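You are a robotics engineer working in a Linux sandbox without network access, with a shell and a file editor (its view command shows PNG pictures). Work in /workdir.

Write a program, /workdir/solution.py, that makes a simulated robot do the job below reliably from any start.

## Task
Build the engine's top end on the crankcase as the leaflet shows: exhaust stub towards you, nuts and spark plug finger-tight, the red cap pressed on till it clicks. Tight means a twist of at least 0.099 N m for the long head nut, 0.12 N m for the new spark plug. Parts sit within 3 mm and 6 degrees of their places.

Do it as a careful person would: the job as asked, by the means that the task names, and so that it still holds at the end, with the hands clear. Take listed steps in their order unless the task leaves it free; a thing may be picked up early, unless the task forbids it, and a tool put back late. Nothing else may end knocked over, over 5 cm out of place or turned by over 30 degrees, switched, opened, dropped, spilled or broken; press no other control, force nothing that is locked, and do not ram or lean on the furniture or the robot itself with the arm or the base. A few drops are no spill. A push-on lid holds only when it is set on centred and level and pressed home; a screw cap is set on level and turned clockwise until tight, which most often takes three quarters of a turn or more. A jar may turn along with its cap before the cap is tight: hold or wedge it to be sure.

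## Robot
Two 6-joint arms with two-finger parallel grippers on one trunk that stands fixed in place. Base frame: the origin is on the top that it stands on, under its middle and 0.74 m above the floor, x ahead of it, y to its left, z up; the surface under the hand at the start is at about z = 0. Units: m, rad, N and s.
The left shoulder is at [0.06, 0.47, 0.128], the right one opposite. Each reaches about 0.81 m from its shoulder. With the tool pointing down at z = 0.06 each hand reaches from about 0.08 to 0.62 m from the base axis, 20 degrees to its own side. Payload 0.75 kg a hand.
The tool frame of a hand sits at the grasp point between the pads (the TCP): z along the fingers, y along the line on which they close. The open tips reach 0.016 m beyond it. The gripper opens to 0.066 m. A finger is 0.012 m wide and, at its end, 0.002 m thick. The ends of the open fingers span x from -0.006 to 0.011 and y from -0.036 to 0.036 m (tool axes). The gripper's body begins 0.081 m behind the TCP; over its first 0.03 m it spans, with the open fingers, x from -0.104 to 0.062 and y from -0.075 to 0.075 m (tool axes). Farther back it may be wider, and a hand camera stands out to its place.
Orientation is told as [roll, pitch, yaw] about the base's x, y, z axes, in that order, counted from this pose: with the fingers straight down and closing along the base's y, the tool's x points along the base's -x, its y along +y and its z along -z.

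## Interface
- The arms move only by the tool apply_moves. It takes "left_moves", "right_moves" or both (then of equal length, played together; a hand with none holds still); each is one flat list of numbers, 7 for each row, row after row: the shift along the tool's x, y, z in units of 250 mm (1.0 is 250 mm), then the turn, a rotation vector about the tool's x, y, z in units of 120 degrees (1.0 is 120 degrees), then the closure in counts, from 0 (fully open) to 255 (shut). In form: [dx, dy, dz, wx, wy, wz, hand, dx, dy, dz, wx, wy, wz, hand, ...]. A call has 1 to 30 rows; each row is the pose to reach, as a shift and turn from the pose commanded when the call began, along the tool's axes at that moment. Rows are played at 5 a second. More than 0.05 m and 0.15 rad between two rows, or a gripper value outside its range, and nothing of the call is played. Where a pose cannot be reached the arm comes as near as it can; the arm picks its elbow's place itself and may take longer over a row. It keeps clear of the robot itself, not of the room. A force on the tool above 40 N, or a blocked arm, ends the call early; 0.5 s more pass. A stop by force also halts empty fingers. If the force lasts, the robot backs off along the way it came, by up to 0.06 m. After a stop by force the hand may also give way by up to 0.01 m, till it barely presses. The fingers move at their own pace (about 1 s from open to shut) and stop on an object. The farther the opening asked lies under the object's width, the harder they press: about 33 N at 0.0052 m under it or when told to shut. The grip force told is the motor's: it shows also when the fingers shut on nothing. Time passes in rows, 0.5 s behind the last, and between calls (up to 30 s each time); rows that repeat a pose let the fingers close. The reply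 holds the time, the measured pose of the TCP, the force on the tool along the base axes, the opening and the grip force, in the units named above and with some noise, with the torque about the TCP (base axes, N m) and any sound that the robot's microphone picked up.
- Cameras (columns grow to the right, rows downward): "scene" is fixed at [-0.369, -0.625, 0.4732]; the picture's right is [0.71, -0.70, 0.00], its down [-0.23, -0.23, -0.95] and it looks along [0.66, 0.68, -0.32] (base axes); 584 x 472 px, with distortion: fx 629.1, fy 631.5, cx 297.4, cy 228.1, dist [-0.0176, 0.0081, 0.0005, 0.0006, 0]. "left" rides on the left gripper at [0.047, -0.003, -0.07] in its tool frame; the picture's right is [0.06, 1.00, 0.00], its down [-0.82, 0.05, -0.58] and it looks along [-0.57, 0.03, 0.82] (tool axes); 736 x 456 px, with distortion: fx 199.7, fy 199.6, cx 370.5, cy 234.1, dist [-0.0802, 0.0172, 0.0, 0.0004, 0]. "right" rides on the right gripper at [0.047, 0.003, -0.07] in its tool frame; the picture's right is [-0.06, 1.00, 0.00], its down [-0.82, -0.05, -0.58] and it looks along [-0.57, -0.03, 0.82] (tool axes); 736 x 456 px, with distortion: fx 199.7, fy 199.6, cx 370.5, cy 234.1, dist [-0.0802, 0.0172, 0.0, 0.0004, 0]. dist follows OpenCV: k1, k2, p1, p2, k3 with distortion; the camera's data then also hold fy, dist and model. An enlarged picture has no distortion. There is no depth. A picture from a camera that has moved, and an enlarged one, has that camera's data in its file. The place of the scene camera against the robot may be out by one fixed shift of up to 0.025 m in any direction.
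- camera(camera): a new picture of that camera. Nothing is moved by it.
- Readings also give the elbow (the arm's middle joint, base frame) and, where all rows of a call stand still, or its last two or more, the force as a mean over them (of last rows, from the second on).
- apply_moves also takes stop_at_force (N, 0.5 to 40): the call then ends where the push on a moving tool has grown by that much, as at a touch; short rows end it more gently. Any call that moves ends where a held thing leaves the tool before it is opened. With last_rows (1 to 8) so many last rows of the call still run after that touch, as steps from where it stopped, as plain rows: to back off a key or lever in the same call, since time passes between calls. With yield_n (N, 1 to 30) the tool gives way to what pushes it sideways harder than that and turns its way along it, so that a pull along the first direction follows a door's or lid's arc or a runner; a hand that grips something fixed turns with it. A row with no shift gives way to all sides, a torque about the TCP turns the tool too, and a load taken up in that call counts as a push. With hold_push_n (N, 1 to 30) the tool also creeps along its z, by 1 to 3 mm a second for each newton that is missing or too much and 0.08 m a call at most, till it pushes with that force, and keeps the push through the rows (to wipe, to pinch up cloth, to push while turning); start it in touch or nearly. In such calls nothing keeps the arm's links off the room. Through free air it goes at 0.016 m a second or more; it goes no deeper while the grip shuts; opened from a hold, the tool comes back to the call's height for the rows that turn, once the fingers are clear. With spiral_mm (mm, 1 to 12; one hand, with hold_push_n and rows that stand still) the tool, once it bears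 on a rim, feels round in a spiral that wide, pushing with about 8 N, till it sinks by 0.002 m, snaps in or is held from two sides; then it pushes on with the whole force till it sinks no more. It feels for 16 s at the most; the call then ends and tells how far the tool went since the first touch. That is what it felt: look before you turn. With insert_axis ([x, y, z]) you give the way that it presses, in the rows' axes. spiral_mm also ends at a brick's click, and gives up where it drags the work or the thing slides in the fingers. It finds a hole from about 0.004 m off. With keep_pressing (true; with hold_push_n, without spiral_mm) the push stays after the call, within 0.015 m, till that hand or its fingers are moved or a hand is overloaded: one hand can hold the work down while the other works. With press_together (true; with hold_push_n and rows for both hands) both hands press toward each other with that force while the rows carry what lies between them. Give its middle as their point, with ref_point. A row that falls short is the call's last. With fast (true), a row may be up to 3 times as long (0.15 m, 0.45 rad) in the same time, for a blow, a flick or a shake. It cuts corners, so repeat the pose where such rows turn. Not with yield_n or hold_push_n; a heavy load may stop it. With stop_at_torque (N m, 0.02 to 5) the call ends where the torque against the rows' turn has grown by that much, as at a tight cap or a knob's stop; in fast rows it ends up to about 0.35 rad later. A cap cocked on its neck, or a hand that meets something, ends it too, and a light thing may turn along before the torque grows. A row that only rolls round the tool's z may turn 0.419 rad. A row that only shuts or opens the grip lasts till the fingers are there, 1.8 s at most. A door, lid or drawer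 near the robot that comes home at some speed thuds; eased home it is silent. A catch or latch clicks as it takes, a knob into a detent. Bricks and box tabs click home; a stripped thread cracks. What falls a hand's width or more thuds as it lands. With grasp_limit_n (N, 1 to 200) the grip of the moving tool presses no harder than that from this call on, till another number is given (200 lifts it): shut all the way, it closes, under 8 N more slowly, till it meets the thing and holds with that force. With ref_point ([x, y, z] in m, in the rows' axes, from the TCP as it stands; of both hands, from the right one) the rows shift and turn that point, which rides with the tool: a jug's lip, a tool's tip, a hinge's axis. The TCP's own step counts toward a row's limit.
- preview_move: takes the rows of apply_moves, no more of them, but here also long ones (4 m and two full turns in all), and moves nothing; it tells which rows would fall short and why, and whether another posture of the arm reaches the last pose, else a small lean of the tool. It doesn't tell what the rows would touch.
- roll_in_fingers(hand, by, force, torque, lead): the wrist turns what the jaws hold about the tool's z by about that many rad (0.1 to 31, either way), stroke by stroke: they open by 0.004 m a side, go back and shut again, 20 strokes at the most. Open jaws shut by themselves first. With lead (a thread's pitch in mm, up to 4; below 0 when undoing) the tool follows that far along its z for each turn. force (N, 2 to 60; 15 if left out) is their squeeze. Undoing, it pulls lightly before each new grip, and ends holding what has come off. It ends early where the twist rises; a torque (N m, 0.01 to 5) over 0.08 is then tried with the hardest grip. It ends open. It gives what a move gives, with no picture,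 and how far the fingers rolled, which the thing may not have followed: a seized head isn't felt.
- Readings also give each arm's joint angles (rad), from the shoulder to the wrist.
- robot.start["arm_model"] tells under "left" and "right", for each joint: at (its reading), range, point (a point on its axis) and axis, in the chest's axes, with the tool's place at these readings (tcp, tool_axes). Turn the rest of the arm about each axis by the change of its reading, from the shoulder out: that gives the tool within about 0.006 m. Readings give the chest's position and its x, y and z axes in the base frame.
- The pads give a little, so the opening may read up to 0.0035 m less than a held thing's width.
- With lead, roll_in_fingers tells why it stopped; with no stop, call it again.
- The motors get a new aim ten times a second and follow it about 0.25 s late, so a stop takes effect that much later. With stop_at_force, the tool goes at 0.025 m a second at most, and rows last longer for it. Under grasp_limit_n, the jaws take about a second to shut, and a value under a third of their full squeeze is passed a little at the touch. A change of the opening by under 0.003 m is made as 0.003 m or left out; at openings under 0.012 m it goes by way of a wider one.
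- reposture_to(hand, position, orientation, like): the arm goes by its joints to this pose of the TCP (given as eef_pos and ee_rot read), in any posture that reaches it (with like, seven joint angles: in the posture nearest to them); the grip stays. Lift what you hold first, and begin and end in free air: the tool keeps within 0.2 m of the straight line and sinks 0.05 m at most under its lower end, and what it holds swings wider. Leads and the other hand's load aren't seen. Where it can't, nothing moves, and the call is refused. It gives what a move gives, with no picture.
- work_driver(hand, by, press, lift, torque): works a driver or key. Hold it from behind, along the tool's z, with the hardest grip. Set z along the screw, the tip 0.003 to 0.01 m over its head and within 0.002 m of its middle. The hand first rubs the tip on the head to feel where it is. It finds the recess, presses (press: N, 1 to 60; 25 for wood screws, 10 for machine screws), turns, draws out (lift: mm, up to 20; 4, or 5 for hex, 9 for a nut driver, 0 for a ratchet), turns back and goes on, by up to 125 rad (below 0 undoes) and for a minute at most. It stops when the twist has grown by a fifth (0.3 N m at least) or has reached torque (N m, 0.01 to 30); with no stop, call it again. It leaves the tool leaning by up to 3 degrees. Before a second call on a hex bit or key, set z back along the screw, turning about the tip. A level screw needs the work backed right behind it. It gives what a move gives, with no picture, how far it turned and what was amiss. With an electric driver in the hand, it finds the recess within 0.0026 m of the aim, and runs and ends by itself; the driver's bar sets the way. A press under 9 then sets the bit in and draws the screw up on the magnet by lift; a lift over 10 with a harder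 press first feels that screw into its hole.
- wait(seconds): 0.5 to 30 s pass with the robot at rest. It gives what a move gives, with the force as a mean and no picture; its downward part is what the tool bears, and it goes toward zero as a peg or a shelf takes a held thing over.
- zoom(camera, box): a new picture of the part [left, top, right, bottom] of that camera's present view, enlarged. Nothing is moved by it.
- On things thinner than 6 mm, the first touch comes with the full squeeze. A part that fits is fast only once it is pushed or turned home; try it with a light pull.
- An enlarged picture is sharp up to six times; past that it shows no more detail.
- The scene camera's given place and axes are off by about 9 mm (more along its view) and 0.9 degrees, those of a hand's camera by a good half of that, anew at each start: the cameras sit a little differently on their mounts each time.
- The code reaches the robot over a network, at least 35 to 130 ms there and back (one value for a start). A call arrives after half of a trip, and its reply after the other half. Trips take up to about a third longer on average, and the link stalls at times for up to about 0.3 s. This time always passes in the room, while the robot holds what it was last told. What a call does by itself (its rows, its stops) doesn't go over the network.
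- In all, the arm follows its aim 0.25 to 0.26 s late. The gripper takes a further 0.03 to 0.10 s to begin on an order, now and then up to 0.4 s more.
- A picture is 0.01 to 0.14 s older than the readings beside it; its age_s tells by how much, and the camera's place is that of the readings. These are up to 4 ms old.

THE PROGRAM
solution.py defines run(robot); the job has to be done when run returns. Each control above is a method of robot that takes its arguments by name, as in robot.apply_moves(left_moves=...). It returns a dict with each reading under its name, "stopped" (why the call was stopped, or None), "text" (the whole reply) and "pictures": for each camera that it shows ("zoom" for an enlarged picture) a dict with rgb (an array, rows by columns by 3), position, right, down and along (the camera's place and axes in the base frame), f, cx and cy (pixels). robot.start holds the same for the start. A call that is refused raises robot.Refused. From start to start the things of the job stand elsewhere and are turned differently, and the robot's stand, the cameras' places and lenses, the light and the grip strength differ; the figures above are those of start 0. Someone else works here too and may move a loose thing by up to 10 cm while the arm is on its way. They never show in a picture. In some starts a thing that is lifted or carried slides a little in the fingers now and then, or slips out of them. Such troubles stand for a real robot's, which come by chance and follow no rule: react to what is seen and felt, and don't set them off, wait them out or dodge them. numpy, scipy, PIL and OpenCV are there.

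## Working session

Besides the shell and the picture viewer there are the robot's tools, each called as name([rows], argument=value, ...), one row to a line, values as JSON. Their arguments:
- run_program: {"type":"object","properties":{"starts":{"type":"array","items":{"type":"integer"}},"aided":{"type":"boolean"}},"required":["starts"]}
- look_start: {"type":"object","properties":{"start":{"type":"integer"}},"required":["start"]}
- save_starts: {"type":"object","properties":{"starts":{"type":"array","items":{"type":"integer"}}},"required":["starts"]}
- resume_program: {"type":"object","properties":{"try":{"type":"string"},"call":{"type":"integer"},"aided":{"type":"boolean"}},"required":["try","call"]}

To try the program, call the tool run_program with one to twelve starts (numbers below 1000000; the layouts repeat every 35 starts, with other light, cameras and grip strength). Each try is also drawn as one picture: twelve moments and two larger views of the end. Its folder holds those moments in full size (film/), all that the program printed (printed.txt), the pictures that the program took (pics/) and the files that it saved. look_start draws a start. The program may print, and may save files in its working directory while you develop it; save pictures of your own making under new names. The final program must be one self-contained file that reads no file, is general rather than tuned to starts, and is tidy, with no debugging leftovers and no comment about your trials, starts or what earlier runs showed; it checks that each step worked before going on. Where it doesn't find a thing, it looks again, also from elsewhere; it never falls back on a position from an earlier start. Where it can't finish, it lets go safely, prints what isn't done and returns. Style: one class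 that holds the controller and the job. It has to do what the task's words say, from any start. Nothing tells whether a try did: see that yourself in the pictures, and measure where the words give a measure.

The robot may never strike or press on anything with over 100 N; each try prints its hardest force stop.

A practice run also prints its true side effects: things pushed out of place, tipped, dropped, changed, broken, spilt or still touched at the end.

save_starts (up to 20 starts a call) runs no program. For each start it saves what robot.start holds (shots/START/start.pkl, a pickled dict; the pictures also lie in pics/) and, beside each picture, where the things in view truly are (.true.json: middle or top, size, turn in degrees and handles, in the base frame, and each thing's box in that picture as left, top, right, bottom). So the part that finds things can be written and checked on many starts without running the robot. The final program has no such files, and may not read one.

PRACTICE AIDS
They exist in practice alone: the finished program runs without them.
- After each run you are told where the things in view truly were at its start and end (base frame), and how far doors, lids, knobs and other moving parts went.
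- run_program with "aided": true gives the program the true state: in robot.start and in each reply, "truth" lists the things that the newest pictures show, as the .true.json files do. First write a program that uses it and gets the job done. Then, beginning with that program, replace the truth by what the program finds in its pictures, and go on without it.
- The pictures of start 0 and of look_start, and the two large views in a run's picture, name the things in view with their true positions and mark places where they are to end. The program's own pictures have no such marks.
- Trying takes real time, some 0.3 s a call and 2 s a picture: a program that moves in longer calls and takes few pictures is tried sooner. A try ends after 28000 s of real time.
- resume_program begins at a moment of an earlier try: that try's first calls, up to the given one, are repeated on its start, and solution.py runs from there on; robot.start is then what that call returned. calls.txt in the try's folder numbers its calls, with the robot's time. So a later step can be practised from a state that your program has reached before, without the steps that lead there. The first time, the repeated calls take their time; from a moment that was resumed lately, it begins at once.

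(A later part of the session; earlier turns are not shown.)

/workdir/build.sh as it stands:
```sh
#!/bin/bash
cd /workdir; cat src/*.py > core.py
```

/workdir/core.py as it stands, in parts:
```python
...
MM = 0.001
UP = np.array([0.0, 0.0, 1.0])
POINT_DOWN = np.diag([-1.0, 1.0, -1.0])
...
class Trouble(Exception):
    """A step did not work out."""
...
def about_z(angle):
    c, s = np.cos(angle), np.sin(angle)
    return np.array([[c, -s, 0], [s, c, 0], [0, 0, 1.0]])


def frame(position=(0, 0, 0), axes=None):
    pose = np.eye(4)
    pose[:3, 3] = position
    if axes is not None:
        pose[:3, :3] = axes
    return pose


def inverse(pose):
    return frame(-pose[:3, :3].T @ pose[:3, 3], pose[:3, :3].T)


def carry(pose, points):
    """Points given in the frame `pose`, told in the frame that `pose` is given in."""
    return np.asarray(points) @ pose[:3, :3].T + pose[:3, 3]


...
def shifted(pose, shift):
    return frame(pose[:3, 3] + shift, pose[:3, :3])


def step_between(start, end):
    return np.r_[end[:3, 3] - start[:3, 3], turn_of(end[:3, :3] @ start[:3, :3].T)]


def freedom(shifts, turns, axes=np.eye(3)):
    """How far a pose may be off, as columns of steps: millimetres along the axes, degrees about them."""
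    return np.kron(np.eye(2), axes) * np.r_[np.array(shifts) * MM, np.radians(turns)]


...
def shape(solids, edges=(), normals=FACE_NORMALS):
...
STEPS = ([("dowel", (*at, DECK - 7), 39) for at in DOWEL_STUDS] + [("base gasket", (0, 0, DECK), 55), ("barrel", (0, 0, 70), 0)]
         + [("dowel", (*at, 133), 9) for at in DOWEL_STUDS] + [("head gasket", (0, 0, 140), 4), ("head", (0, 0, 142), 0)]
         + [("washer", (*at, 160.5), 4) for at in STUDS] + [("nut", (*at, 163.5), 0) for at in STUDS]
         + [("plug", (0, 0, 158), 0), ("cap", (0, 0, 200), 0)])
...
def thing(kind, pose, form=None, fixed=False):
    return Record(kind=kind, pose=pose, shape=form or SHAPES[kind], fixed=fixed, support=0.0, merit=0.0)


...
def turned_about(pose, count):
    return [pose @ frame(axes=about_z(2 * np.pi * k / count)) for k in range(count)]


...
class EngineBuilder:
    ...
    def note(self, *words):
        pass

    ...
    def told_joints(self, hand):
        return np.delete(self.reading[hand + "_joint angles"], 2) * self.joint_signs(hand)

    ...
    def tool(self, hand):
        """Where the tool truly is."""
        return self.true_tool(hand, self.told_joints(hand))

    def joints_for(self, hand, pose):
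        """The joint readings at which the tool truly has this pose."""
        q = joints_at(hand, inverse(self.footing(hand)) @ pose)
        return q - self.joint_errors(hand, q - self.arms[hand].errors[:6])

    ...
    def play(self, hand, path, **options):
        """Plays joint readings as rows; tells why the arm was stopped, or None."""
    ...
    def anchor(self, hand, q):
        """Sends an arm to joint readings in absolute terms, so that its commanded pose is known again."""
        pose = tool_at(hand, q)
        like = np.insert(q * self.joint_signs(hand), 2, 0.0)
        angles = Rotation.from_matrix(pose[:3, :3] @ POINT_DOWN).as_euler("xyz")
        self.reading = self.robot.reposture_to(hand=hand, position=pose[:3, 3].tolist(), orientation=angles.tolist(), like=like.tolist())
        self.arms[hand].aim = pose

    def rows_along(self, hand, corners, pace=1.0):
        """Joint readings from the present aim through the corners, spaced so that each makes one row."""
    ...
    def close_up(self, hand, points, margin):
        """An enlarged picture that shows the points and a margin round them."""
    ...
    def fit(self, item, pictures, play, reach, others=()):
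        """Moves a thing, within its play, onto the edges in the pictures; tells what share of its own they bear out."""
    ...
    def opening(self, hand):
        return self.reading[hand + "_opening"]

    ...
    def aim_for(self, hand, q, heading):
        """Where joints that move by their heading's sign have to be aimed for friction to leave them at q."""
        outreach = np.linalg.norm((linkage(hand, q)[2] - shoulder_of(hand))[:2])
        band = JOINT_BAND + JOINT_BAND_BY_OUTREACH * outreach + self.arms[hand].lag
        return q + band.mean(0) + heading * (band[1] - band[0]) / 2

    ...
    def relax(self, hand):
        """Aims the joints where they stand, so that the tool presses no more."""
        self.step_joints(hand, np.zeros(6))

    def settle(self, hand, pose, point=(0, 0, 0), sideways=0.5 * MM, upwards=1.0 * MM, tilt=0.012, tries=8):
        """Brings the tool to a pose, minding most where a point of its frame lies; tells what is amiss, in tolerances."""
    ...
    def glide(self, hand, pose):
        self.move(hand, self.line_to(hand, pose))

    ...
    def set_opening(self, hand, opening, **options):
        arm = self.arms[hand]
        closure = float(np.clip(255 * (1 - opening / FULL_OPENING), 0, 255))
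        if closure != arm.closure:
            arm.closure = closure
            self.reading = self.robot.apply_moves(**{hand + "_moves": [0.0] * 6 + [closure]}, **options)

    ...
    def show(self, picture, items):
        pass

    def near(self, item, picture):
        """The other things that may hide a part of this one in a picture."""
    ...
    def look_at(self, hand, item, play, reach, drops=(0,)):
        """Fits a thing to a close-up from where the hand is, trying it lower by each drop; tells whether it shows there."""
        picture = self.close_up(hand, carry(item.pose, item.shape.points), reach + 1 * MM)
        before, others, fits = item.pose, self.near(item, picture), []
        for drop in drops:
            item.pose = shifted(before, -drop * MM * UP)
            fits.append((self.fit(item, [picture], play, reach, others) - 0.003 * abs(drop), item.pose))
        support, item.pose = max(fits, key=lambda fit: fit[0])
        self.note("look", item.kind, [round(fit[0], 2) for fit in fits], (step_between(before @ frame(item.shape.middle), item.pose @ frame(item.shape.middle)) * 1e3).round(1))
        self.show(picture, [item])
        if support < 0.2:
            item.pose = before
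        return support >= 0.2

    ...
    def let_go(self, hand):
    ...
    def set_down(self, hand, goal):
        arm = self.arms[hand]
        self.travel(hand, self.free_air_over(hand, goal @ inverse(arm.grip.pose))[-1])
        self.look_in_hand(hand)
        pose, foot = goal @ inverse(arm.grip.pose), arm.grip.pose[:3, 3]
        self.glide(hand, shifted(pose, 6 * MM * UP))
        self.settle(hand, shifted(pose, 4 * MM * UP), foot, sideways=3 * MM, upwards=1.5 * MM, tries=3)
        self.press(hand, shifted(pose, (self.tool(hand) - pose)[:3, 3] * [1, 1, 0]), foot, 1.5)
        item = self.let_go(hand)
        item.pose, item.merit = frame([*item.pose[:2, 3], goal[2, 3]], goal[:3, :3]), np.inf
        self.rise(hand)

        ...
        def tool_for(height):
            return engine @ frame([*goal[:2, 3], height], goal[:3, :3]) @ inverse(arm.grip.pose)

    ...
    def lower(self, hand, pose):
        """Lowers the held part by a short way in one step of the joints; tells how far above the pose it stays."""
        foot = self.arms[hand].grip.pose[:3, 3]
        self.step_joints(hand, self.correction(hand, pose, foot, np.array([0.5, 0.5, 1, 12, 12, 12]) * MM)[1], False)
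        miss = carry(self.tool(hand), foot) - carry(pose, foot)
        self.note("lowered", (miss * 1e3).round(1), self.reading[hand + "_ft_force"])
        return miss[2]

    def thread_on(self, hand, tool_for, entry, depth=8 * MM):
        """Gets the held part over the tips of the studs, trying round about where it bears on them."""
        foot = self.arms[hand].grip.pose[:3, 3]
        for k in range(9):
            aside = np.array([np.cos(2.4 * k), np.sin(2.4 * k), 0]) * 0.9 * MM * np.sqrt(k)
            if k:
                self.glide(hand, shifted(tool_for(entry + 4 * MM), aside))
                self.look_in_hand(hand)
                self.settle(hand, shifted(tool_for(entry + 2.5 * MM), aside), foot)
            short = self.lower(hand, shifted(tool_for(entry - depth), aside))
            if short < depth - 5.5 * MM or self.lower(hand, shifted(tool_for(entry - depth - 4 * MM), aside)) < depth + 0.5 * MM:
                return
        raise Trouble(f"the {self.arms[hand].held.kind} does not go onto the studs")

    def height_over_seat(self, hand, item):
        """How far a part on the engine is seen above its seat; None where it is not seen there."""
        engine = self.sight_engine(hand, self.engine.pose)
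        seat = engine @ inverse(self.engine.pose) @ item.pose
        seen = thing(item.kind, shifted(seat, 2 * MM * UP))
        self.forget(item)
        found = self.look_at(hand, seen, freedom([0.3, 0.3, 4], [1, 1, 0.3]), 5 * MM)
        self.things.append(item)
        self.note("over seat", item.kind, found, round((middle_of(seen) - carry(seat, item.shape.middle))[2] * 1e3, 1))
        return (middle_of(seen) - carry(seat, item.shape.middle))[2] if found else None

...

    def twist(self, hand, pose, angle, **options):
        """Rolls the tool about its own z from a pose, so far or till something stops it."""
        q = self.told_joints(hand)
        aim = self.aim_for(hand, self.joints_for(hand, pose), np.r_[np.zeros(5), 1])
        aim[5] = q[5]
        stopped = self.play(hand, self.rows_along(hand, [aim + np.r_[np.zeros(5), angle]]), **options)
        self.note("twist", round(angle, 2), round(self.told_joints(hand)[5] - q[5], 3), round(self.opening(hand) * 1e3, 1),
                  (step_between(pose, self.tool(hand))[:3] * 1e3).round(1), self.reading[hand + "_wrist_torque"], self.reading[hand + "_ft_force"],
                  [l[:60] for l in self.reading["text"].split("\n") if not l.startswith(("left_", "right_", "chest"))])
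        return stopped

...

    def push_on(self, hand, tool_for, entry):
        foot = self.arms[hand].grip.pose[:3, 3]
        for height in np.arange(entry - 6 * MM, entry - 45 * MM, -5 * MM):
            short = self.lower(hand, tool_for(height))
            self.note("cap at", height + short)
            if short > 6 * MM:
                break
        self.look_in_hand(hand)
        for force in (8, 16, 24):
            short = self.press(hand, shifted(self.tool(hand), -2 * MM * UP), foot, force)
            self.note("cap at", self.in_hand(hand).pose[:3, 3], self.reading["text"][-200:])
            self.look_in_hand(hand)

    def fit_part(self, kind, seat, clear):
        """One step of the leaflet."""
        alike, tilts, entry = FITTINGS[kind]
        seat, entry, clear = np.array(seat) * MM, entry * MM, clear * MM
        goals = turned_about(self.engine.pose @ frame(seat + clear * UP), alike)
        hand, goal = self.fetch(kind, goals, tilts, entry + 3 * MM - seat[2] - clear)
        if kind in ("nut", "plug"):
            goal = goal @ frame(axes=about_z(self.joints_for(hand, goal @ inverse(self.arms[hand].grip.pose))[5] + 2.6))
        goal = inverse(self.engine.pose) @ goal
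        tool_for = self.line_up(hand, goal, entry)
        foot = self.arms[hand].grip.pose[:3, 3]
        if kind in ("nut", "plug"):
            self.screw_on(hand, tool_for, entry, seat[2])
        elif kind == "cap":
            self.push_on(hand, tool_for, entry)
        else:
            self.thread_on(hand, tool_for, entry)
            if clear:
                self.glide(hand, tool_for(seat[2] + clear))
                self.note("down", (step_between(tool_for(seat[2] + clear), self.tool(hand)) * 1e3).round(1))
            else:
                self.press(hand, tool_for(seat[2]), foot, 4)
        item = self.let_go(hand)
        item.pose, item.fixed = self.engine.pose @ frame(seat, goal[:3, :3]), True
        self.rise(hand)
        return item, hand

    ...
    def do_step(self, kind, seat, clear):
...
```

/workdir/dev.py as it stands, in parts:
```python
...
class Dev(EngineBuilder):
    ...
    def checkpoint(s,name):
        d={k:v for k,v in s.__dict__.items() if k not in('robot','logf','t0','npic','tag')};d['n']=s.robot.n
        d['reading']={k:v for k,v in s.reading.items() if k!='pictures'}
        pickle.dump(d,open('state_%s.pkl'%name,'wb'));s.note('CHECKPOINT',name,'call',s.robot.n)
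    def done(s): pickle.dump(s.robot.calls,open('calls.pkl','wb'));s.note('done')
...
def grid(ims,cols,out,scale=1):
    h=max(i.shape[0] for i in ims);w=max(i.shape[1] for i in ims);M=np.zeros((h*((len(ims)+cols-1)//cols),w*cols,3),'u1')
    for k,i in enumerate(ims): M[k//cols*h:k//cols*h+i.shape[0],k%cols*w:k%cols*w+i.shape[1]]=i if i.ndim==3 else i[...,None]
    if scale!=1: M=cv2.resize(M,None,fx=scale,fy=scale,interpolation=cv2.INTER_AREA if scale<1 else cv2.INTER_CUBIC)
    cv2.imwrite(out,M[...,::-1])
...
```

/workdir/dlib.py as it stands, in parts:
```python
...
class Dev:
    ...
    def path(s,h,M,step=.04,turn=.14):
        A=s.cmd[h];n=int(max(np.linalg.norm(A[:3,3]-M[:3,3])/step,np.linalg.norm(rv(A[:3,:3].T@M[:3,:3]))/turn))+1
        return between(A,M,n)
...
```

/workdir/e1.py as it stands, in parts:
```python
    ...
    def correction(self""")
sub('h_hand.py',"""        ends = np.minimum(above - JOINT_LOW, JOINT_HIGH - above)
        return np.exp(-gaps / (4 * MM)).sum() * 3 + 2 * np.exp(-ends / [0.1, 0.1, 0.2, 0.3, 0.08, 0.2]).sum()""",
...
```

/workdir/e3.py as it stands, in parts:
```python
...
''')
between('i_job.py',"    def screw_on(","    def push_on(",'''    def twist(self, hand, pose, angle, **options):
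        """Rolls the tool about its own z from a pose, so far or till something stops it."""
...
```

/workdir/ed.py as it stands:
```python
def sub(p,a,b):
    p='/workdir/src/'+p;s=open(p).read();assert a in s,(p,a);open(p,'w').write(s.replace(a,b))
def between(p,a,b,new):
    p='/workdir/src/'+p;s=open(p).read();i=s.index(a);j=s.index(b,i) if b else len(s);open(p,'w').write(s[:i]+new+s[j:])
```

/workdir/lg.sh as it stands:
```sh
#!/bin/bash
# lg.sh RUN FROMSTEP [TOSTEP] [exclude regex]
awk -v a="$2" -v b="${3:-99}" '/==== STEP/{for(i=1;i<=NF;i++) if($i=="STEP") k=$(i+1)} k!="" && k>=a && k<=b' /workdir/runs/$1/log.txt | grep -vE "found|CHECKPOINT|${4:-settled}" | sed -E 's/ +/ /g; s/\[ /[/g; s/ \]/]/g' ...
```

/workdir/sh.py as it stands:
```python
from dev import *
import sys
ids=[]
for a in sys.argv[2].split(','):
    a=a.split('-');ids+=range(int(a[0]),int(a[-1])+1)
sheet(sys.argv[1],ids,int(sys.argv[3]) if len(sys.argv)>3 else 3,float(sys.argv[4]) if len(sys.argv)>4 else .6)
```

View /workdir/v/a.png

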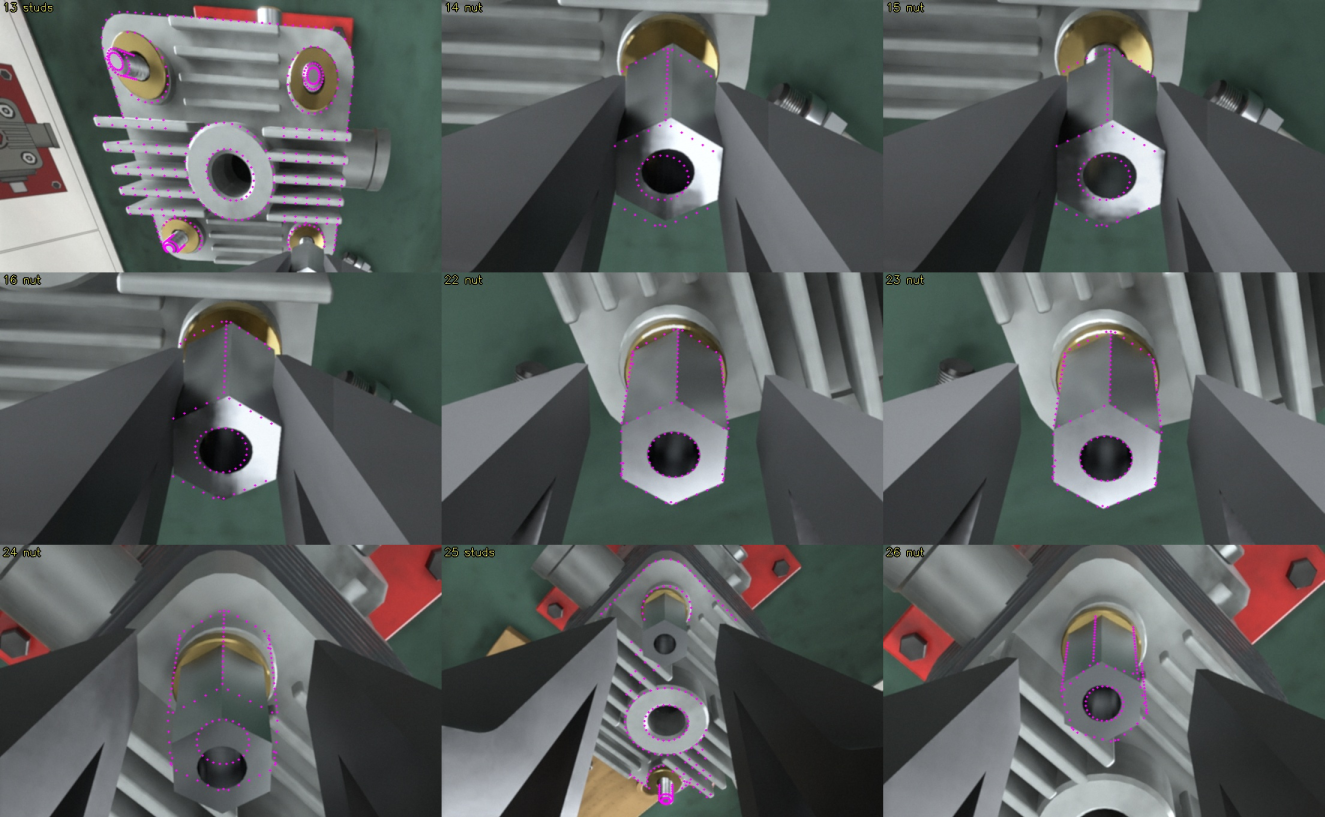

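```bash
cd /workdir; cat > e4.py <<'E'
from ed import *
between('i_job.py',"    def twist(","    def push_on(",'''    def twist(self, hand, pose, angle, pace=1.0, **options):
        """Rolls the tool about its own z at a pose, so far or till something stops it; tells whether it was stopped."""
        q = self.told_joints(hand)
        aim = self.aim_for(hand, self.joints_for(hand, pose), 0)
        aim[5] = q[5] + angle
        stopped = self.play(hand, self.rows_along(hand, [aim], pace), **options)
        self.note("twist", round(angle, 2), round(self.told_joints(hand)[5] - q[5], 3), round(self.opening(hand) * 1e3, 1),
                  (step_between(pose, self.tool(hand))[:3] * 1e3).round(1), self.reading[hand + "_wrist_torque"][2], self.reading[hand + "_ft_force"],
                  [l[:40] for l in self.reading["text"].split("\\n") if not l.startswith(("left", "right", "chest", "t:", "stopped")) and l], bool(stopped))
        return bool(stopped)

    def see_hexagon(self, hand, item):
        """Sees between the open fingers how high a nut or plug stands on its thread and how it is turned."""
        picture = self.close_up(hand, carry(item.pose, item.shape.points), 6 * MM)
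        rivals = [thing(item.kind, shifted(pose, rise * MM * UP)) for pose in turned_about(item.pose, 24)[:4] for rise in (0, -2)]
        others = self.near(item, picture)
        for rival in rivals:
            rival.support = self.fit(rival, [picture], freedom([0.7, 0.7, 1.5], [0, 0, 6]), 3 * MM, others)
        best = max(rivals, key=lambda rival: rival.support)
        self.note("hexagon", [round(rival.support, 2) for rival in rivals], (carry(inverse(self.engine.pose), best.pose[:3, 3]) * 1e3).round(1),
                  round(step_between(item.pose, best.pose)[5], 2))
        self.show(picture, [best])
        if best.support > 0.3:
            item.pose = best.pose

    def take_hold(self, hand, item, height, ahead, roll):
        """Closes the fingers on two flats of a nut or plug on its thread, with the wrist at about a given roll."""
        level = frame([*item.pose[:2, 3], height], item.pose[:3, :3])
        poses = [pose @ frame(axes=POINT_DOWN) @ frame([-ahead, 0, 0]) for pose in turned_about(level, 6)]
        pose = min(poses, key=lambda pose: (self.joints_for(hand, pose)[5] - roll) % (2 * np.pi))
        self.anchor(hand, self.aim_for(hand, self.joints_for(hand, pose), 0))
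        self.settle(hand, pose, [0, 0, 10 * MM], tries=4)
        self.set_opening(hand, 0)
        return pose

    def screw_on(self, hand, tool_for, entry, seat):
        """Sets the held nut or plug on its thread and turns it tight."""
        arm = self.arms[hand]
        self.thread_on(hand, tool_for, entry)
        height = tool_for(seat + 2 * MM)[2, 3]
        pose = shifted(self.tool(hand), -2 * MM * UP)
        width = arm.width
        stopped = self.twist(hand, pose, 2.7 - self.told_joints(hand)[5], stop_at_torque=0.1)
        item = self.let_go(hand)
        item.pose = frame([*carry(tool_for(seat) @ arm_grip, [0, 0, 0])[:2], item.pose[2, 3]], about_z(np.arctan2(item.pose[1, 0], item.pose[0, 0]))) if False else frame(item.pose[:3, 3], about_z(np.arctan2(item.pose[1, 0], item.pose[0, 0])))
        for stroke in range(16):
            self.see_hexagon(hand, item)
            if stopped:
                break
            pose = self.take_hold(hand, item, max(height, item.pose[2, 3] + height - seat - 3 * MM), 0, -2.9)
            grip = inverse(self.tool(hand)) @ item.pose
            stopped = self.twist(hand, pose, 2.8 - self.told_joints(hand)[5], stop_at_torque=0.1)
            self.relax(hand)
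            item.pose = frame(item.pose[:3, 3] - 0.8 * MM * UP, about_z(np.arctan2(*(self.tool(hand) @ grip)[1::-1, 0])))
            self.set_opening(hand, width + 10 * MM)
        for ahead in (3, 3):
            pose = self.take_hold(hand, item, height, ahead * MM, -0.5)
            grip = inverse(self.tool(hand)) @ item.pose
            centre = frame([ahead * MM, 0, 0])
            q0 = self.told_joints(hand)[5]
            for k in range(1, 13):
                goal = pose @ centre @ frame(axes=about_z(0.04 * k)) @ inverse(centre)
                self.play(hand, [self.aim_for(hand, self.joints_for(hand, goal), 0)] * 3)
                self.note("tighten", k, round(self.told_joints(hand)[5] - q0, 3), (step_between(goal, self.tool(hand)) * 1e3).round(1)[[0, 1, 2, 5]], round(self.opening(hand) * 1e3, 1),
                          self.reading[hand + "_wrist_torque"][2], self.reading[hand + "_ft_force"], [l[:40] for l in self.reading["text"].split("\\n") if not l.startswith(("left", "right", "chest", "t:", "stopped")) and l])
            self.relax(hand)
            self.set_opening(hand, width + 10 * MM)
            self.see_hexagon(hand, item)
        return item

''')
between('i_job.py',"    def thread_on(","    def height_over_seat(",'''    def thread_on(self, hand, tool_for, entry):
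        """Gets the held part over the tips of the studs, trying round about where it bears on them."""
        foot = self.arms[hand].grip.pose[:3, 3]
        for k in range(9):
            aside = np.array([np.cos(2.4 * k), np.sin(2.4 * k), 0]) * 0.9 * MM * np.sqrt(k)
            if k:
                self.glide(hand, shifted(tool_for(entry + 6 * MM), aside))
                self.settle(hand, shifted(tool_for(entry + 3 * MM), aside), foot)
            for depth, enough in ((7 * MM, 4.5 * MM), (11 * MM, 3 * MM if self.arms[hand].held.kind in ("nut", "plug") else 5 * MM)):
                if depth - self.lower(hand, shifted(tool_for(entry - depth), aside)) > enough:
                    return
        raise Trouble(f"the {self.arms[hand].held.kind} does not go onto the studs")

''')
sub('i_job.py',"""            self.screw_on(hand, tool_for, entry, seat[2])
""","""            item = self.screw_on(hand, tool_for, entry, seat[2])
""")
sub('i_job.py',"""        item = self.let_go(hand)
        item.pose, item.fixed""","""        if self.arms[hand].held is not None:
            item = self.let_go(hand)
        item.pose, item.fixed""")
sub('h_hand.py',"- 0.003 * abs(drop)","- 0.008 * abs(drop)")
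E
python e4.py; sed -i 's/item.pose = frame(\[\*carry(tool_for(seat) @ arm_grip.* if False else /item.pose = /' src/i_job.py; ./build.sh; grep -n "arm_grip" core.py; cat > solution.py <<'E'
import sys; sys.path.insert(0,'/workdir')
from dev import *
def run(robot):
    b=Dev(robot,'/workdir/runs/024_start1/state_s11.pkl')
    try:
        for k in (12,16,17):
            step=STEPS[k]
            b.note('==== STEP',k,step);b.do_step(*step);b.checkpoint('s%d'%k)
    except Exception: b.note(traceback.format_exc())
    b.robot.camera(camera='scene')
    b.done()
E
```

```text
(no output)
```

resume_program(try="024_start1", call=617)

```text
start 1: the program ran to its end; ended at 1435 s after 401 calls; force stops 0; side effects: none; picture: runs/026_start1/film.png
truly, at the start (base frame, m): grey base gasket middle [0.207, 0.34, 0.016], turned -94.0 degrees; copper head gasket middle [0.391, 0.396, 0.016], turned -121.0 degrees; black cylinder barrel middle [0.374, 0.252, 0.035], turned -179.0 degrees; finned cylinder head middle [0.106, 0.041, 0.015], turned -88.0 degrees; hollow dowel middle [0.173, 0.039, 0.007], turned 158.0 degrees; thick washer middle [0.305, -0.052, 0.021], turned -87.0 degrees; hollow dowel middle [0.411, 0.043, 0.007], turned 113.0 degrees; thick washer middle [0.308, -0.096, 0.021], turned -87.0 degrees; hollow dowel middle [0.416, 0.072, 0.007], turned -134.0 degrees; thick washer middle [0.31, -0.14, 0.021], turned -87.0 degrees; hollow dowel middle [0.216, 0.119, 0.007], turned -67.0 degrees; thick washer middle [0.313, -0.184, 0.021], turned -87.0 degrees; long head nut middle [0.225, -0.278, 0.007], turned -103.0 degrees; long head nut middle [0.305, -0.247, 0.007], turned -85.0 degrees; long head nut middle [0.246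, -0.105, 0.016], turned 106.0 degrees; long head nut middle [0.571, -0.106, 0.007], turned -101.0 degrees
truly, at the end (base frame, m): grey base gasket middle [0.295, 0.07, 0.069], turned -1.0 degrees; black cylinder barrel middle [0.28, 0.07, 0.104], turned -90.0 degrees; finned cylinder head middle [0.295, 0.07, 0.156], turned -91.0 degrees; thick washer middle [0.323, 0.042, 0.16], turned -22.0 degrees; thick washer middle [0.267, 0.042, 0.16], turned -46.0 degrees; thick washer middle [0.267, 0.098, 0.16], turned -154.0 degrees; thick washer middle [0.323, 0.098, 0.16], turned -127.0 degrees; long head nut middle [0.267, 0.098, 0.174], turned 46.0 degrees; long head nut middle [0.246, -0.104, 0.016], turned 121.0 degrees; long head nut middle [0.571, -0.106, 0.007], turned -101.0 degrees; new spark plug middle [0.295, 0.07, 0.193], turned -42.0 degrees; red plug cap middle [0.295, 0.07, 0.223], turned -99.0 degrees; gasket rest middle [0.207, 0.34, 0.008], turned -94.0 degrees; gasket rest middle [0.391, 0.396, 0.008], turned -121.0 degrees; wooden peg board middle [0.339, -0.116, 0.012], turned -87.0 degrees; engine leaflet middle [0.574, 0.191, 0.133], turned -92.0 degrees
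```

```bash
cd /workdir; W=170 ./lg.sh 026_start1 12 17 "plan|settled|look" | sed -E "s/ \[\]//; s/hexagon \[([0-9.]+), .*, [0-9.]+\] \[/hexagon [/"
```

```text
[617 p0] ==== STEP 12 ('nut', (-28, 28, 163.5), 0)
[620 p1] examine nut [0.63, 0.26, 0.2, 0.62, 0.41, 0.5] False [0.3066 -0.2451 0.0076]
[633 p4] closed 0.0138 [0.2 -0.3 0.8 1.5 16.5 -0.3]
[639 p5] pressed 1.5 [0.3 0.4 1.3] [2.3, 3.4, 7.8] None
[646 p6] examine nut [0.47, 0.33, 0.47, 0.3, 0.49] True [0.1396 0.0027 0.012]
[655 p9] closed 0.0122 [-0.2 -0.4 0.4 -0.5 0.2 -2.4]
[659 p11] studs 0.43 [-0.8 0.5 0.2 3.5 -1.2 -0.8]
[663 p13] studs 0.46 [0. -0.4 -0.3 1.8 -0.8 0.6]
[670 p13] lowered [1.1 -0.6 3.2] [7.0, -12.4, 9.1]
[671 p13] lowered [0.9 -1.2 6.8] [6.1, -10.5, 12.6]
[673 p13] twist 5.3 5.295 12.2 [-0.2 0.3 1.] 0.04 [3.2, -3.9, 0.1] False
[676 p14] hexagon [-28.6 26.9 167.3] -0.0
[681 p14] twist 5.33 5.326 12.2 [1. -0. -2.1] 0.02 [4.6, -8.2, -0.3] False
[684 p15] hexagon [-28.9 27.2 166.7] 0.0
[688 p15] twist 5.24 5.238 12.2 [0.7 -0. -0.7] 0.04 [-0.3, 1.8, -1.6] False
[691 p16] hexagon [-28.7 27.2 165.8] 0.01
[696 p16] twist 5.25 5.234 12.2 [0.6 -0.3 -0.6] 0.06 [2.5, -3.5, -0.2] False
[699 p17] hexagon [-28.8 26.8 164.8] -0.0
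[703 p17] twist 5.24 5.238 12.2 [1.2 0.3 -0.] 0.04 [5.2, -7.5, 0.8] False
[706 p18] hexagon [-28.6 27.3 163.3] 0.01
[711 p18] twist 5.25 5.238 12.2 [0.9 -0.1 -0.1] 0.04 [0.3, -1.9, 0.0] False
[714 p19] hexagon [-28.6 27.1 163.7] 0.0
[720 p19] twist 5.25 5.24 12.2 [0. 0.8 -1.3] 0.06 [-0.9, 2.9, -0.8] False
[723 p20] hexagon [-28.7 27.1 161.9] 0.01
[730 p20] stopped left stopped in row 7 (left hand): the torque grew by the amount asked; the commanded pose is now the measured one
[730 p20] twist 5.25 0.878 12.2 [-0.2 0.2 1.] -0.09 [0.0, 0.3, 0.6] True
[733 p21] hexagon [-28.6 28.3 162.9] 0.02
[737 p21] tighten 1 0.026 [0.4 0.2 -0.9 12.5] 12.2 0.14 [1.5, -4.2, -2.5]
[738 p21] tighten 2 0.063 [0.3 0.3 -0.9 15.5] 12.2 0.22 [0.8, -2.9, -2.3]
[739 p21] tighten 3 0.101 [0.4 0.3 -0.9 17.5] 12.2 0.2 [-2.0, 3.8, -9.2]
[740 p21] tighten 4 0.138 [0.5 0.3 -0.9 20.5] 12.2 0.21 [-1.4, 3.8, -9.4]
[741 p21] tighten 5 0.178 [0.6 0.3 -0.9 20.5] 12.4 0.24 [-1.4, 4.2, -9.3]
[742 p21] tighten 6 0.216 [0.6 0.6 -0.9 22.5] 12.4 0.28 [-1.8, 4.4, -8.5]
[743 p21] tighten 7 0.258 [0.7 0.6 -0.9 20.5] 12.4 0.25 [-1.7, 4.6, -8.9]
[744 p21] tighten 8 0.302 [1.4 0.4 -0.3 18.6] 12.6 0.28 [1.5, -3.9, -3.2]
[745 p21] tighten 9 0.335 [1.3 0.7 -0.3 25.6] 12.9 0.24 [-2.2, 4.0, -8.4]
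[746 p21] tighten 10 0.38 [0.7 0.2 -0.3 18.6] 13.1 0.24 [-1.7, 4.0, -9.5]
[747 p21] tighten 11 0.415 [0.6 0.5 -0.3 23.6] 13.1 0.2 [-2.7, 4.8, -8.9]
[748 p21] tighten 12 0.462 [0.7 0.5 -0.3 16.6] 13.3 0.24 [-1.5, 3.4, -9.0]
[751 p22] hexagon [-27.8 27.3 162.1] -0.22
[758 p22] tighten 1 0.023 [-0.8 1. 0.2 15.3] 12.2 0.12 [-3.6, 6.7, -3.3]
[759 p22] tighten 2 0.061 [-0.6 0.9 0.5 17.3] 12.2 0.26 [-7.0, 11.3, -5.5]
[760 p22] tighten 3 0.098 [-0.7 1.3 0.5 20.3] 12.6 0.24 [-7.6, 11.4, -6.8]
[761 p22] tighten 4 0.138 [-0.6 1.4 0.5 20.3] 12.6 0.27 [-4.7, 6.3, -1.4]
[762 p22] tighten 5 0.178 [-1.1 0.7 1.2 18.3] 12.9 0.26 [-3.6, 6.0, -3.7]
[763 p22] tighten 6 0.218 [-1.3 0.6 1.2 18.4] 13.1 0.26 [-5.2, 6.8, -4.2]
[764 p22] tighten 7 0.257 [-1.2 0.6 0.7 19.4] 13.1 0.22 [-4.2, 6.5, -2.5]
[765 p22] tighten 8 0.299 [-0.9 0.3 1.3 17.4] 13.3 0.22 [-3.3, 7.1, -3.5]
[766 p22] tighten 9 0.34 [-1. 0.7 1.3 16.4] 13.6 0.25 [-4.1, 6.6, -4.2]
[767 p22] tighten 10 0.379 [-0.9 0.8 1.3 17.4] 13.8 0.21 [-2.3, 6.0, -2.5]
[768 p22] tighten 11 0.421 [-0.8 0.8 1.3 15.4] 13.8 0.19 [-2.2, 3.7, 0.5]
[769 p22] tighten 12 0.461 [-0.6 0.9 1.3 15.4] 13.8 0.15 [-2.2, 3.3, 1.0]
[772 p23] hexagon [-27.4 27.5 162.6] -0.05
[774 p24] studs 0.27 [0.1 0.7 -0.6 -1.7 -0.6 -10.5]
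[775 p25] over seat nut True 0.2
[775 p25] ==== STEP 16 ('plug', (0, 0, 158), 0)
[778 p26] examine plug [0.4, 0.1, 0.15, 0.39, 0.23, 0.36, 0.37] False [0.2005 0.1891 0.0114]
[791 p29] closed 0.0099 [-1.1 0.1 -0.2 -23. -9.5 -2.6]
[797 p30] pressed 1.5 [-0.1 0.8 -1.9] [1.4, -2.5, 6.1] None
[803 p31] examine plug [0.33, 0.31, 0.31, 0.33, 0.35] True [0.1381 0.0601 0.0346]
[820 p34] closed 0.0223 [0.6 0.3 -0.3 1.4 -2.3 1.6]
[825 p36] studs 0.44 [-0.6 -0.7 -1.2 0.4 2.9 -6.1]
[832 p38] studs 0.49 [-0. 1.5 0.9 0.2 2.3 3.2]
[839 p38] lowered [0.3 -0.6 1.9] [5.7, -10.4, 4.3]
[841 p38] twist 5.29 5.287 19.8 [-0.1 -1. -0.7] 0.05 [5.6, -10.2, 2.3] False
[844 p39] hexagon [-0.7 -0.9 163.7] 0.8
[852 p39] twist 5.1 5.091 19.8 [0.3 0.7 -2.] 0.04 [-1.0, 0.0, 0.8] False
[855 p40] hexagon [-0.2 0. 162.7] 0.76
[863 p40] twist 4.94 4.932 19.8 [0.7 -1.2 0.1] 0.05 [8.0, -14.8, 5.2] False
[866 p41] hexagon [-0.5 -0.2 161.2] 0.77
[874 p41] twist 4.97 4.961 19.8 [1.8 -0.7 -1.7] 0.02 [3.1, -3.7, -1.6] False
[877 p42] hexagon [-0.4 -0.4 160.1] 0.53
[882 p42] twist 4.73 4.711 19.8 [1.6 -1.4 -0.3] 0.29 [2.4, -5.3, 0.0] False
[885 p43] hexagon [-0.1 -0.4 159.] 0.78
[891 p43] stopped left stopped in row 2 (left hand): the torque grew by the amount asked; the commanded pose is now the measured one
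[891 p43] twist 4.98 0.02 21.6 [0.6 1.8 0.9] -0.03 [-4.5, 8.5, -0.4] True
[894 p44] hexagon [-0.6 0.5 159.5] 0.69
[900 p44] tighten 1 0.026 [0.2 -0.5 0. 12.4] 22.5 0.14 [4.4, -8.4, 0.5]
[901 p44] tighten 2 0.071 [-0.1 -0.7 0. 7.3] 22.5 0.13 [1.9, -5.1, -0.7]
[902 p44] tighten 3 0.109 [-0. -0.5 0. 9.3] 22.3 0.1 [-0.1, 0.0, -0.1]
[903 p44] tighten 4 0.151 [0.1 -0.5 0. 7.3] 22.3 0.09 [1.7, -4.4, -0.8]
[904 p44] tighten 5 0.195 [0.2 -0.5 0. 3.3] 22.1 0.05 [2.5, -5.6, -0.3]
[905 p44] tighten 6 0.239 [0.3 -0.5 0. -0.7] 21.6 0.01 [3.0, -4.1, -0.1]
[906 p44] tighten 7 0.277 [-0.1 -0.4 -0.6 1.2] 21.4 -0.03 [2.4, -3.9, 0.0]
[907 p44] tighten 8 0.321 [0. -0.4 -0.6 -2.8] 20.9 -0.08 [2.2, -3.9, -1.0]
[908 p44] tighten 9 0.361 [0.1 -0.4 -0.6 -2.8] 20.5 -0.06 [3.5, -4.7, 0.1]
[909 p44] tighten 10 0.406 [0.2 -0.3 0.4 -7.8] 20.2 -0.15 [2.3, -5.4, 0.6]
[910 p44] tighten 11 0.436 [-0.1 -0.5 0.4 1.2] 20.0 -0.04 [2.4, -4.0, -0.7]
[911 p44] tighten 12 0.466 [0. -0.5 0.4 11.2] 19.8 0.12 [2.6, -4.7, -0.1]
[914 p45] hexagon [0.2 0.7 160.2] 0.5
[921 p45] tighten 1 0.01 [-0.6 -0.9 0.4 35.] 20.2 0.53 [1.5, -6.7, -0.4]
[922 p45] tighten 2 0.049 [-0.4 -0.3 0.4 36.1] 20.5 0.45 [-2.8, 2.2, -1.4]
[923 p45] tighten 3 0.091 [-0.3 -0.2 0.4 34.1] 20.7 0.43 [3.6, -7.6, 0.7]
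[924 p45] tighten 4 0.136 [-0.5 -0.4 0.4 29.] 21.2 0.43 [3.3, -7.2, 0.5]
[925 p45] tighten 5 0.178 [-0.9 -0.6 0.4 25.1] 21.6 0.41 [-2.7, 2.1, 0.3]
[926 p45] tighten 6 0.216 [-1.1 -0.7 0.4 27.] 21.9 0.39 [1.5, -5.7, 1.2]
[927 p45] tighten 7 0.258 [-1. -0.6 0.4 25.] 22.1 0.39 [-3.2, 0.6, 0.4]
[928 p45] tighten 8 0.302 [-1.1 -0.2 0.4 21.] 22.3 0.27 [-7.9, 10.4, -7.2]
[929 p45] tighten 9 0.34 [-1. -0.2 0.4 23.] 22.5 0.29 [-3.4, 2.1, 0.1]
[930 p45] tighten 10 0.382 [-0.9 -0.1 0.4 21.] 22.5 0.3 [-2.8, 2.0, 0.1]
[931 p45] tighten 11 0.424 [-0.9 -0.6 1. 18.9] 22.5 0.25 [-2.2, 2.1, 0.6]
[932 p45] tighten 12 0.466 [-0.8 0.1 1. 17.] 22.8 0.21 [-6.0, 9.3, -5.1]
[935 p46] hexagon [0.5 0.2 159.3] 0.86
[937 p47] studs 0.46 [0.8 0.4 0.2 -3.5 1.8 -12.3]
[938 p48] over seat plug True 0.4
[938 p48] ==== STEP 17 ('cap', (0, 0, 200), 0)
[942 p49] examine cap [0.82, 0.25, 0.83, 0.64] False [0.4286 -0.033 0.0187]
[960 p52] closed 0.0161 [0.4 -1.6 -0.8 4.2 2.9 0.9]
[967 p53] pressed 1.5 [-1.3 -0.6 -0.2] [-1.6, -8.0, 5.7] None
[973 p54] examine cap [0.84, 0.28, 0.84, 0.69] False [0.1386 -0.0614 0.0101]
[983 p57] closed 0.0159 [-1. -0. -0.4 -6. -4. -6.7]
[988 p59] studs 0.5 [0.6 -0.5 0.4 -0.1 0.6 -2.3]
[993 p61] studs 0.28 [0.4 -0.2 -0.5 0.9 0.2 -2.6]
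[999 p61] lowered [-0.9 -0.5 1.1] [6.5, 8.1, 5.8]
[999 p61] cap at 0.22205069697343446
[1000 p61] lowered [-0.6 -0.1 -0.5] [1.7, 2.9, 7.8]
[1000 p61] cap at 0.21553599434492435
[1001 p61] lowered [-1.2 0.2 1.3] [6.9, 8.1, 4.3]
[1001 p61] cap at 0.21229782173710185
[1002 p61] lowered [-1.3 0.1 2.2] [6.5, 8.4, 6.0]
[1002 p61] cap at 0.20815859785335056
[1003 p61] lowered [-1.3 0.7 0.3] [-0.6, 2.1, 7.1]
[1003 p61] cap at 0.20125528728283984
[1004 p61] lowered [-1.5 0.6 2.6] [8.3, 11.6, 7.0]
[1004 p61] cap at 0.198618822931739
[1005 p61] lowered [-1.7 1. 7.6] [2.2, 3.1, 13.2]
[1005 p61] cap at 0.1985731745512244
[1007 p62] pressed 8 [1. -0.2 1.7] [0.5, 0.2, 12.7] None
[1007 p62] cap at [0.2977 0.0712 0.1981] .1361, -0.3479, 0.3981]
right joints allow a turn about the tool's z of: [1.047, -5.061]
chest position: [0.0001, -0.0001, 0.128]
chest axes: [[1.0, 0.0, 0.0001], [0.0, 1.0, 0.0], [-0.0001, 0.0, 1.0]]
[1009 p63] pressed 16 [-1. -0.2 1.1] [7.7, 7.4, 27.3] None
[1009 p63] cap at [0.2967 0.071 0.1972] 979]
right joints allow a turn about the tool's z of: [1.047, -5.061]
chest position: [0.0001, -0.0001, 0.128]
chest axes: [[1.0, 0.0, 0.0002], [0.0, 1.0, 0.0001], [-0.0002, -0.0001, 1.0]]
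heard: snap
[1011 p64] pressed 24 [0.3 0.3 1.2] [2.4, 2.6, 27.0] None
[1011 p64] cap at [0.297 0.0713 0.1964] -0.3488, 0.399]
right joints allow a turn about the tool's z of: [1.047, -5.061]
chest position: [0.0001, -0.0001, 0.128]
chest axes: [[1.0, 0.0, 0.0003], [0.0, 1.0, 0.0001], [-0.0003, -0.0001, 1.0]]
[1016 p66] studs 0.51 [0.9 -0.4 -0.1 1.5 0.7 -8.5]
[1017 p67] over seat cap True 0.5
[1018 p67] done
```

```bash
cd /workdir
python sh.py 026_start1 26,29-34,38-46,49,57-67 7 .36
```

```text
(no output)
```

View /workdir/v/a.png

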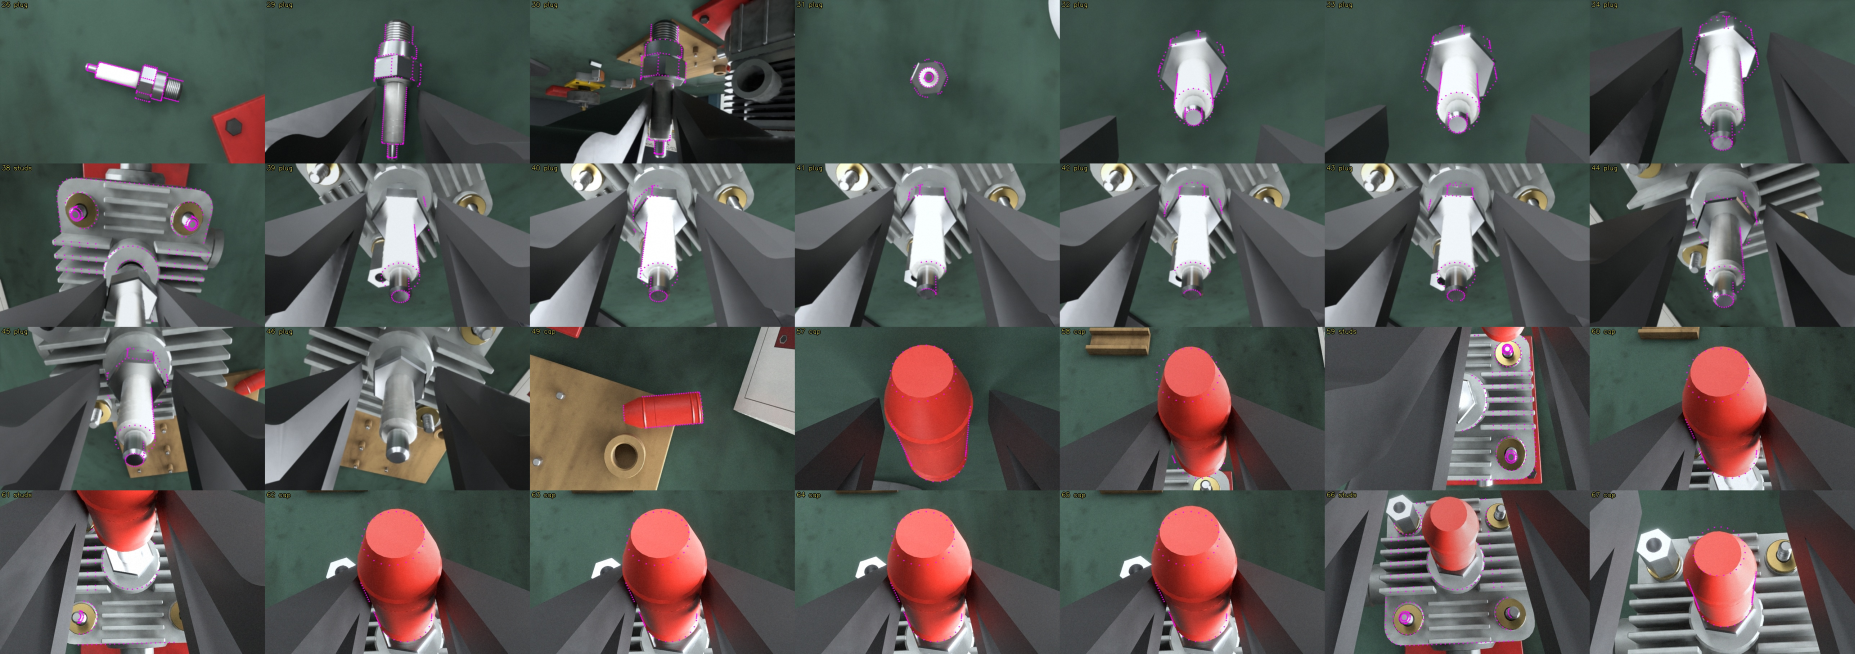

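```bash
cd /workdir; python - <<'E'
from dev import *
ims=[]
for i in (26,29,32,34,41,31):
    im=cv2.imread('runs/026_start1/o/%04d.jpg'%i)[...,::-1]
    ims.append(im[:, 168:568] if i not in(26,31) else cv2.resize(im[114:342,268:468],(400,456)))
grid(ims,3,'v/a.png',1.4)
E
```

```text
(no output)
```

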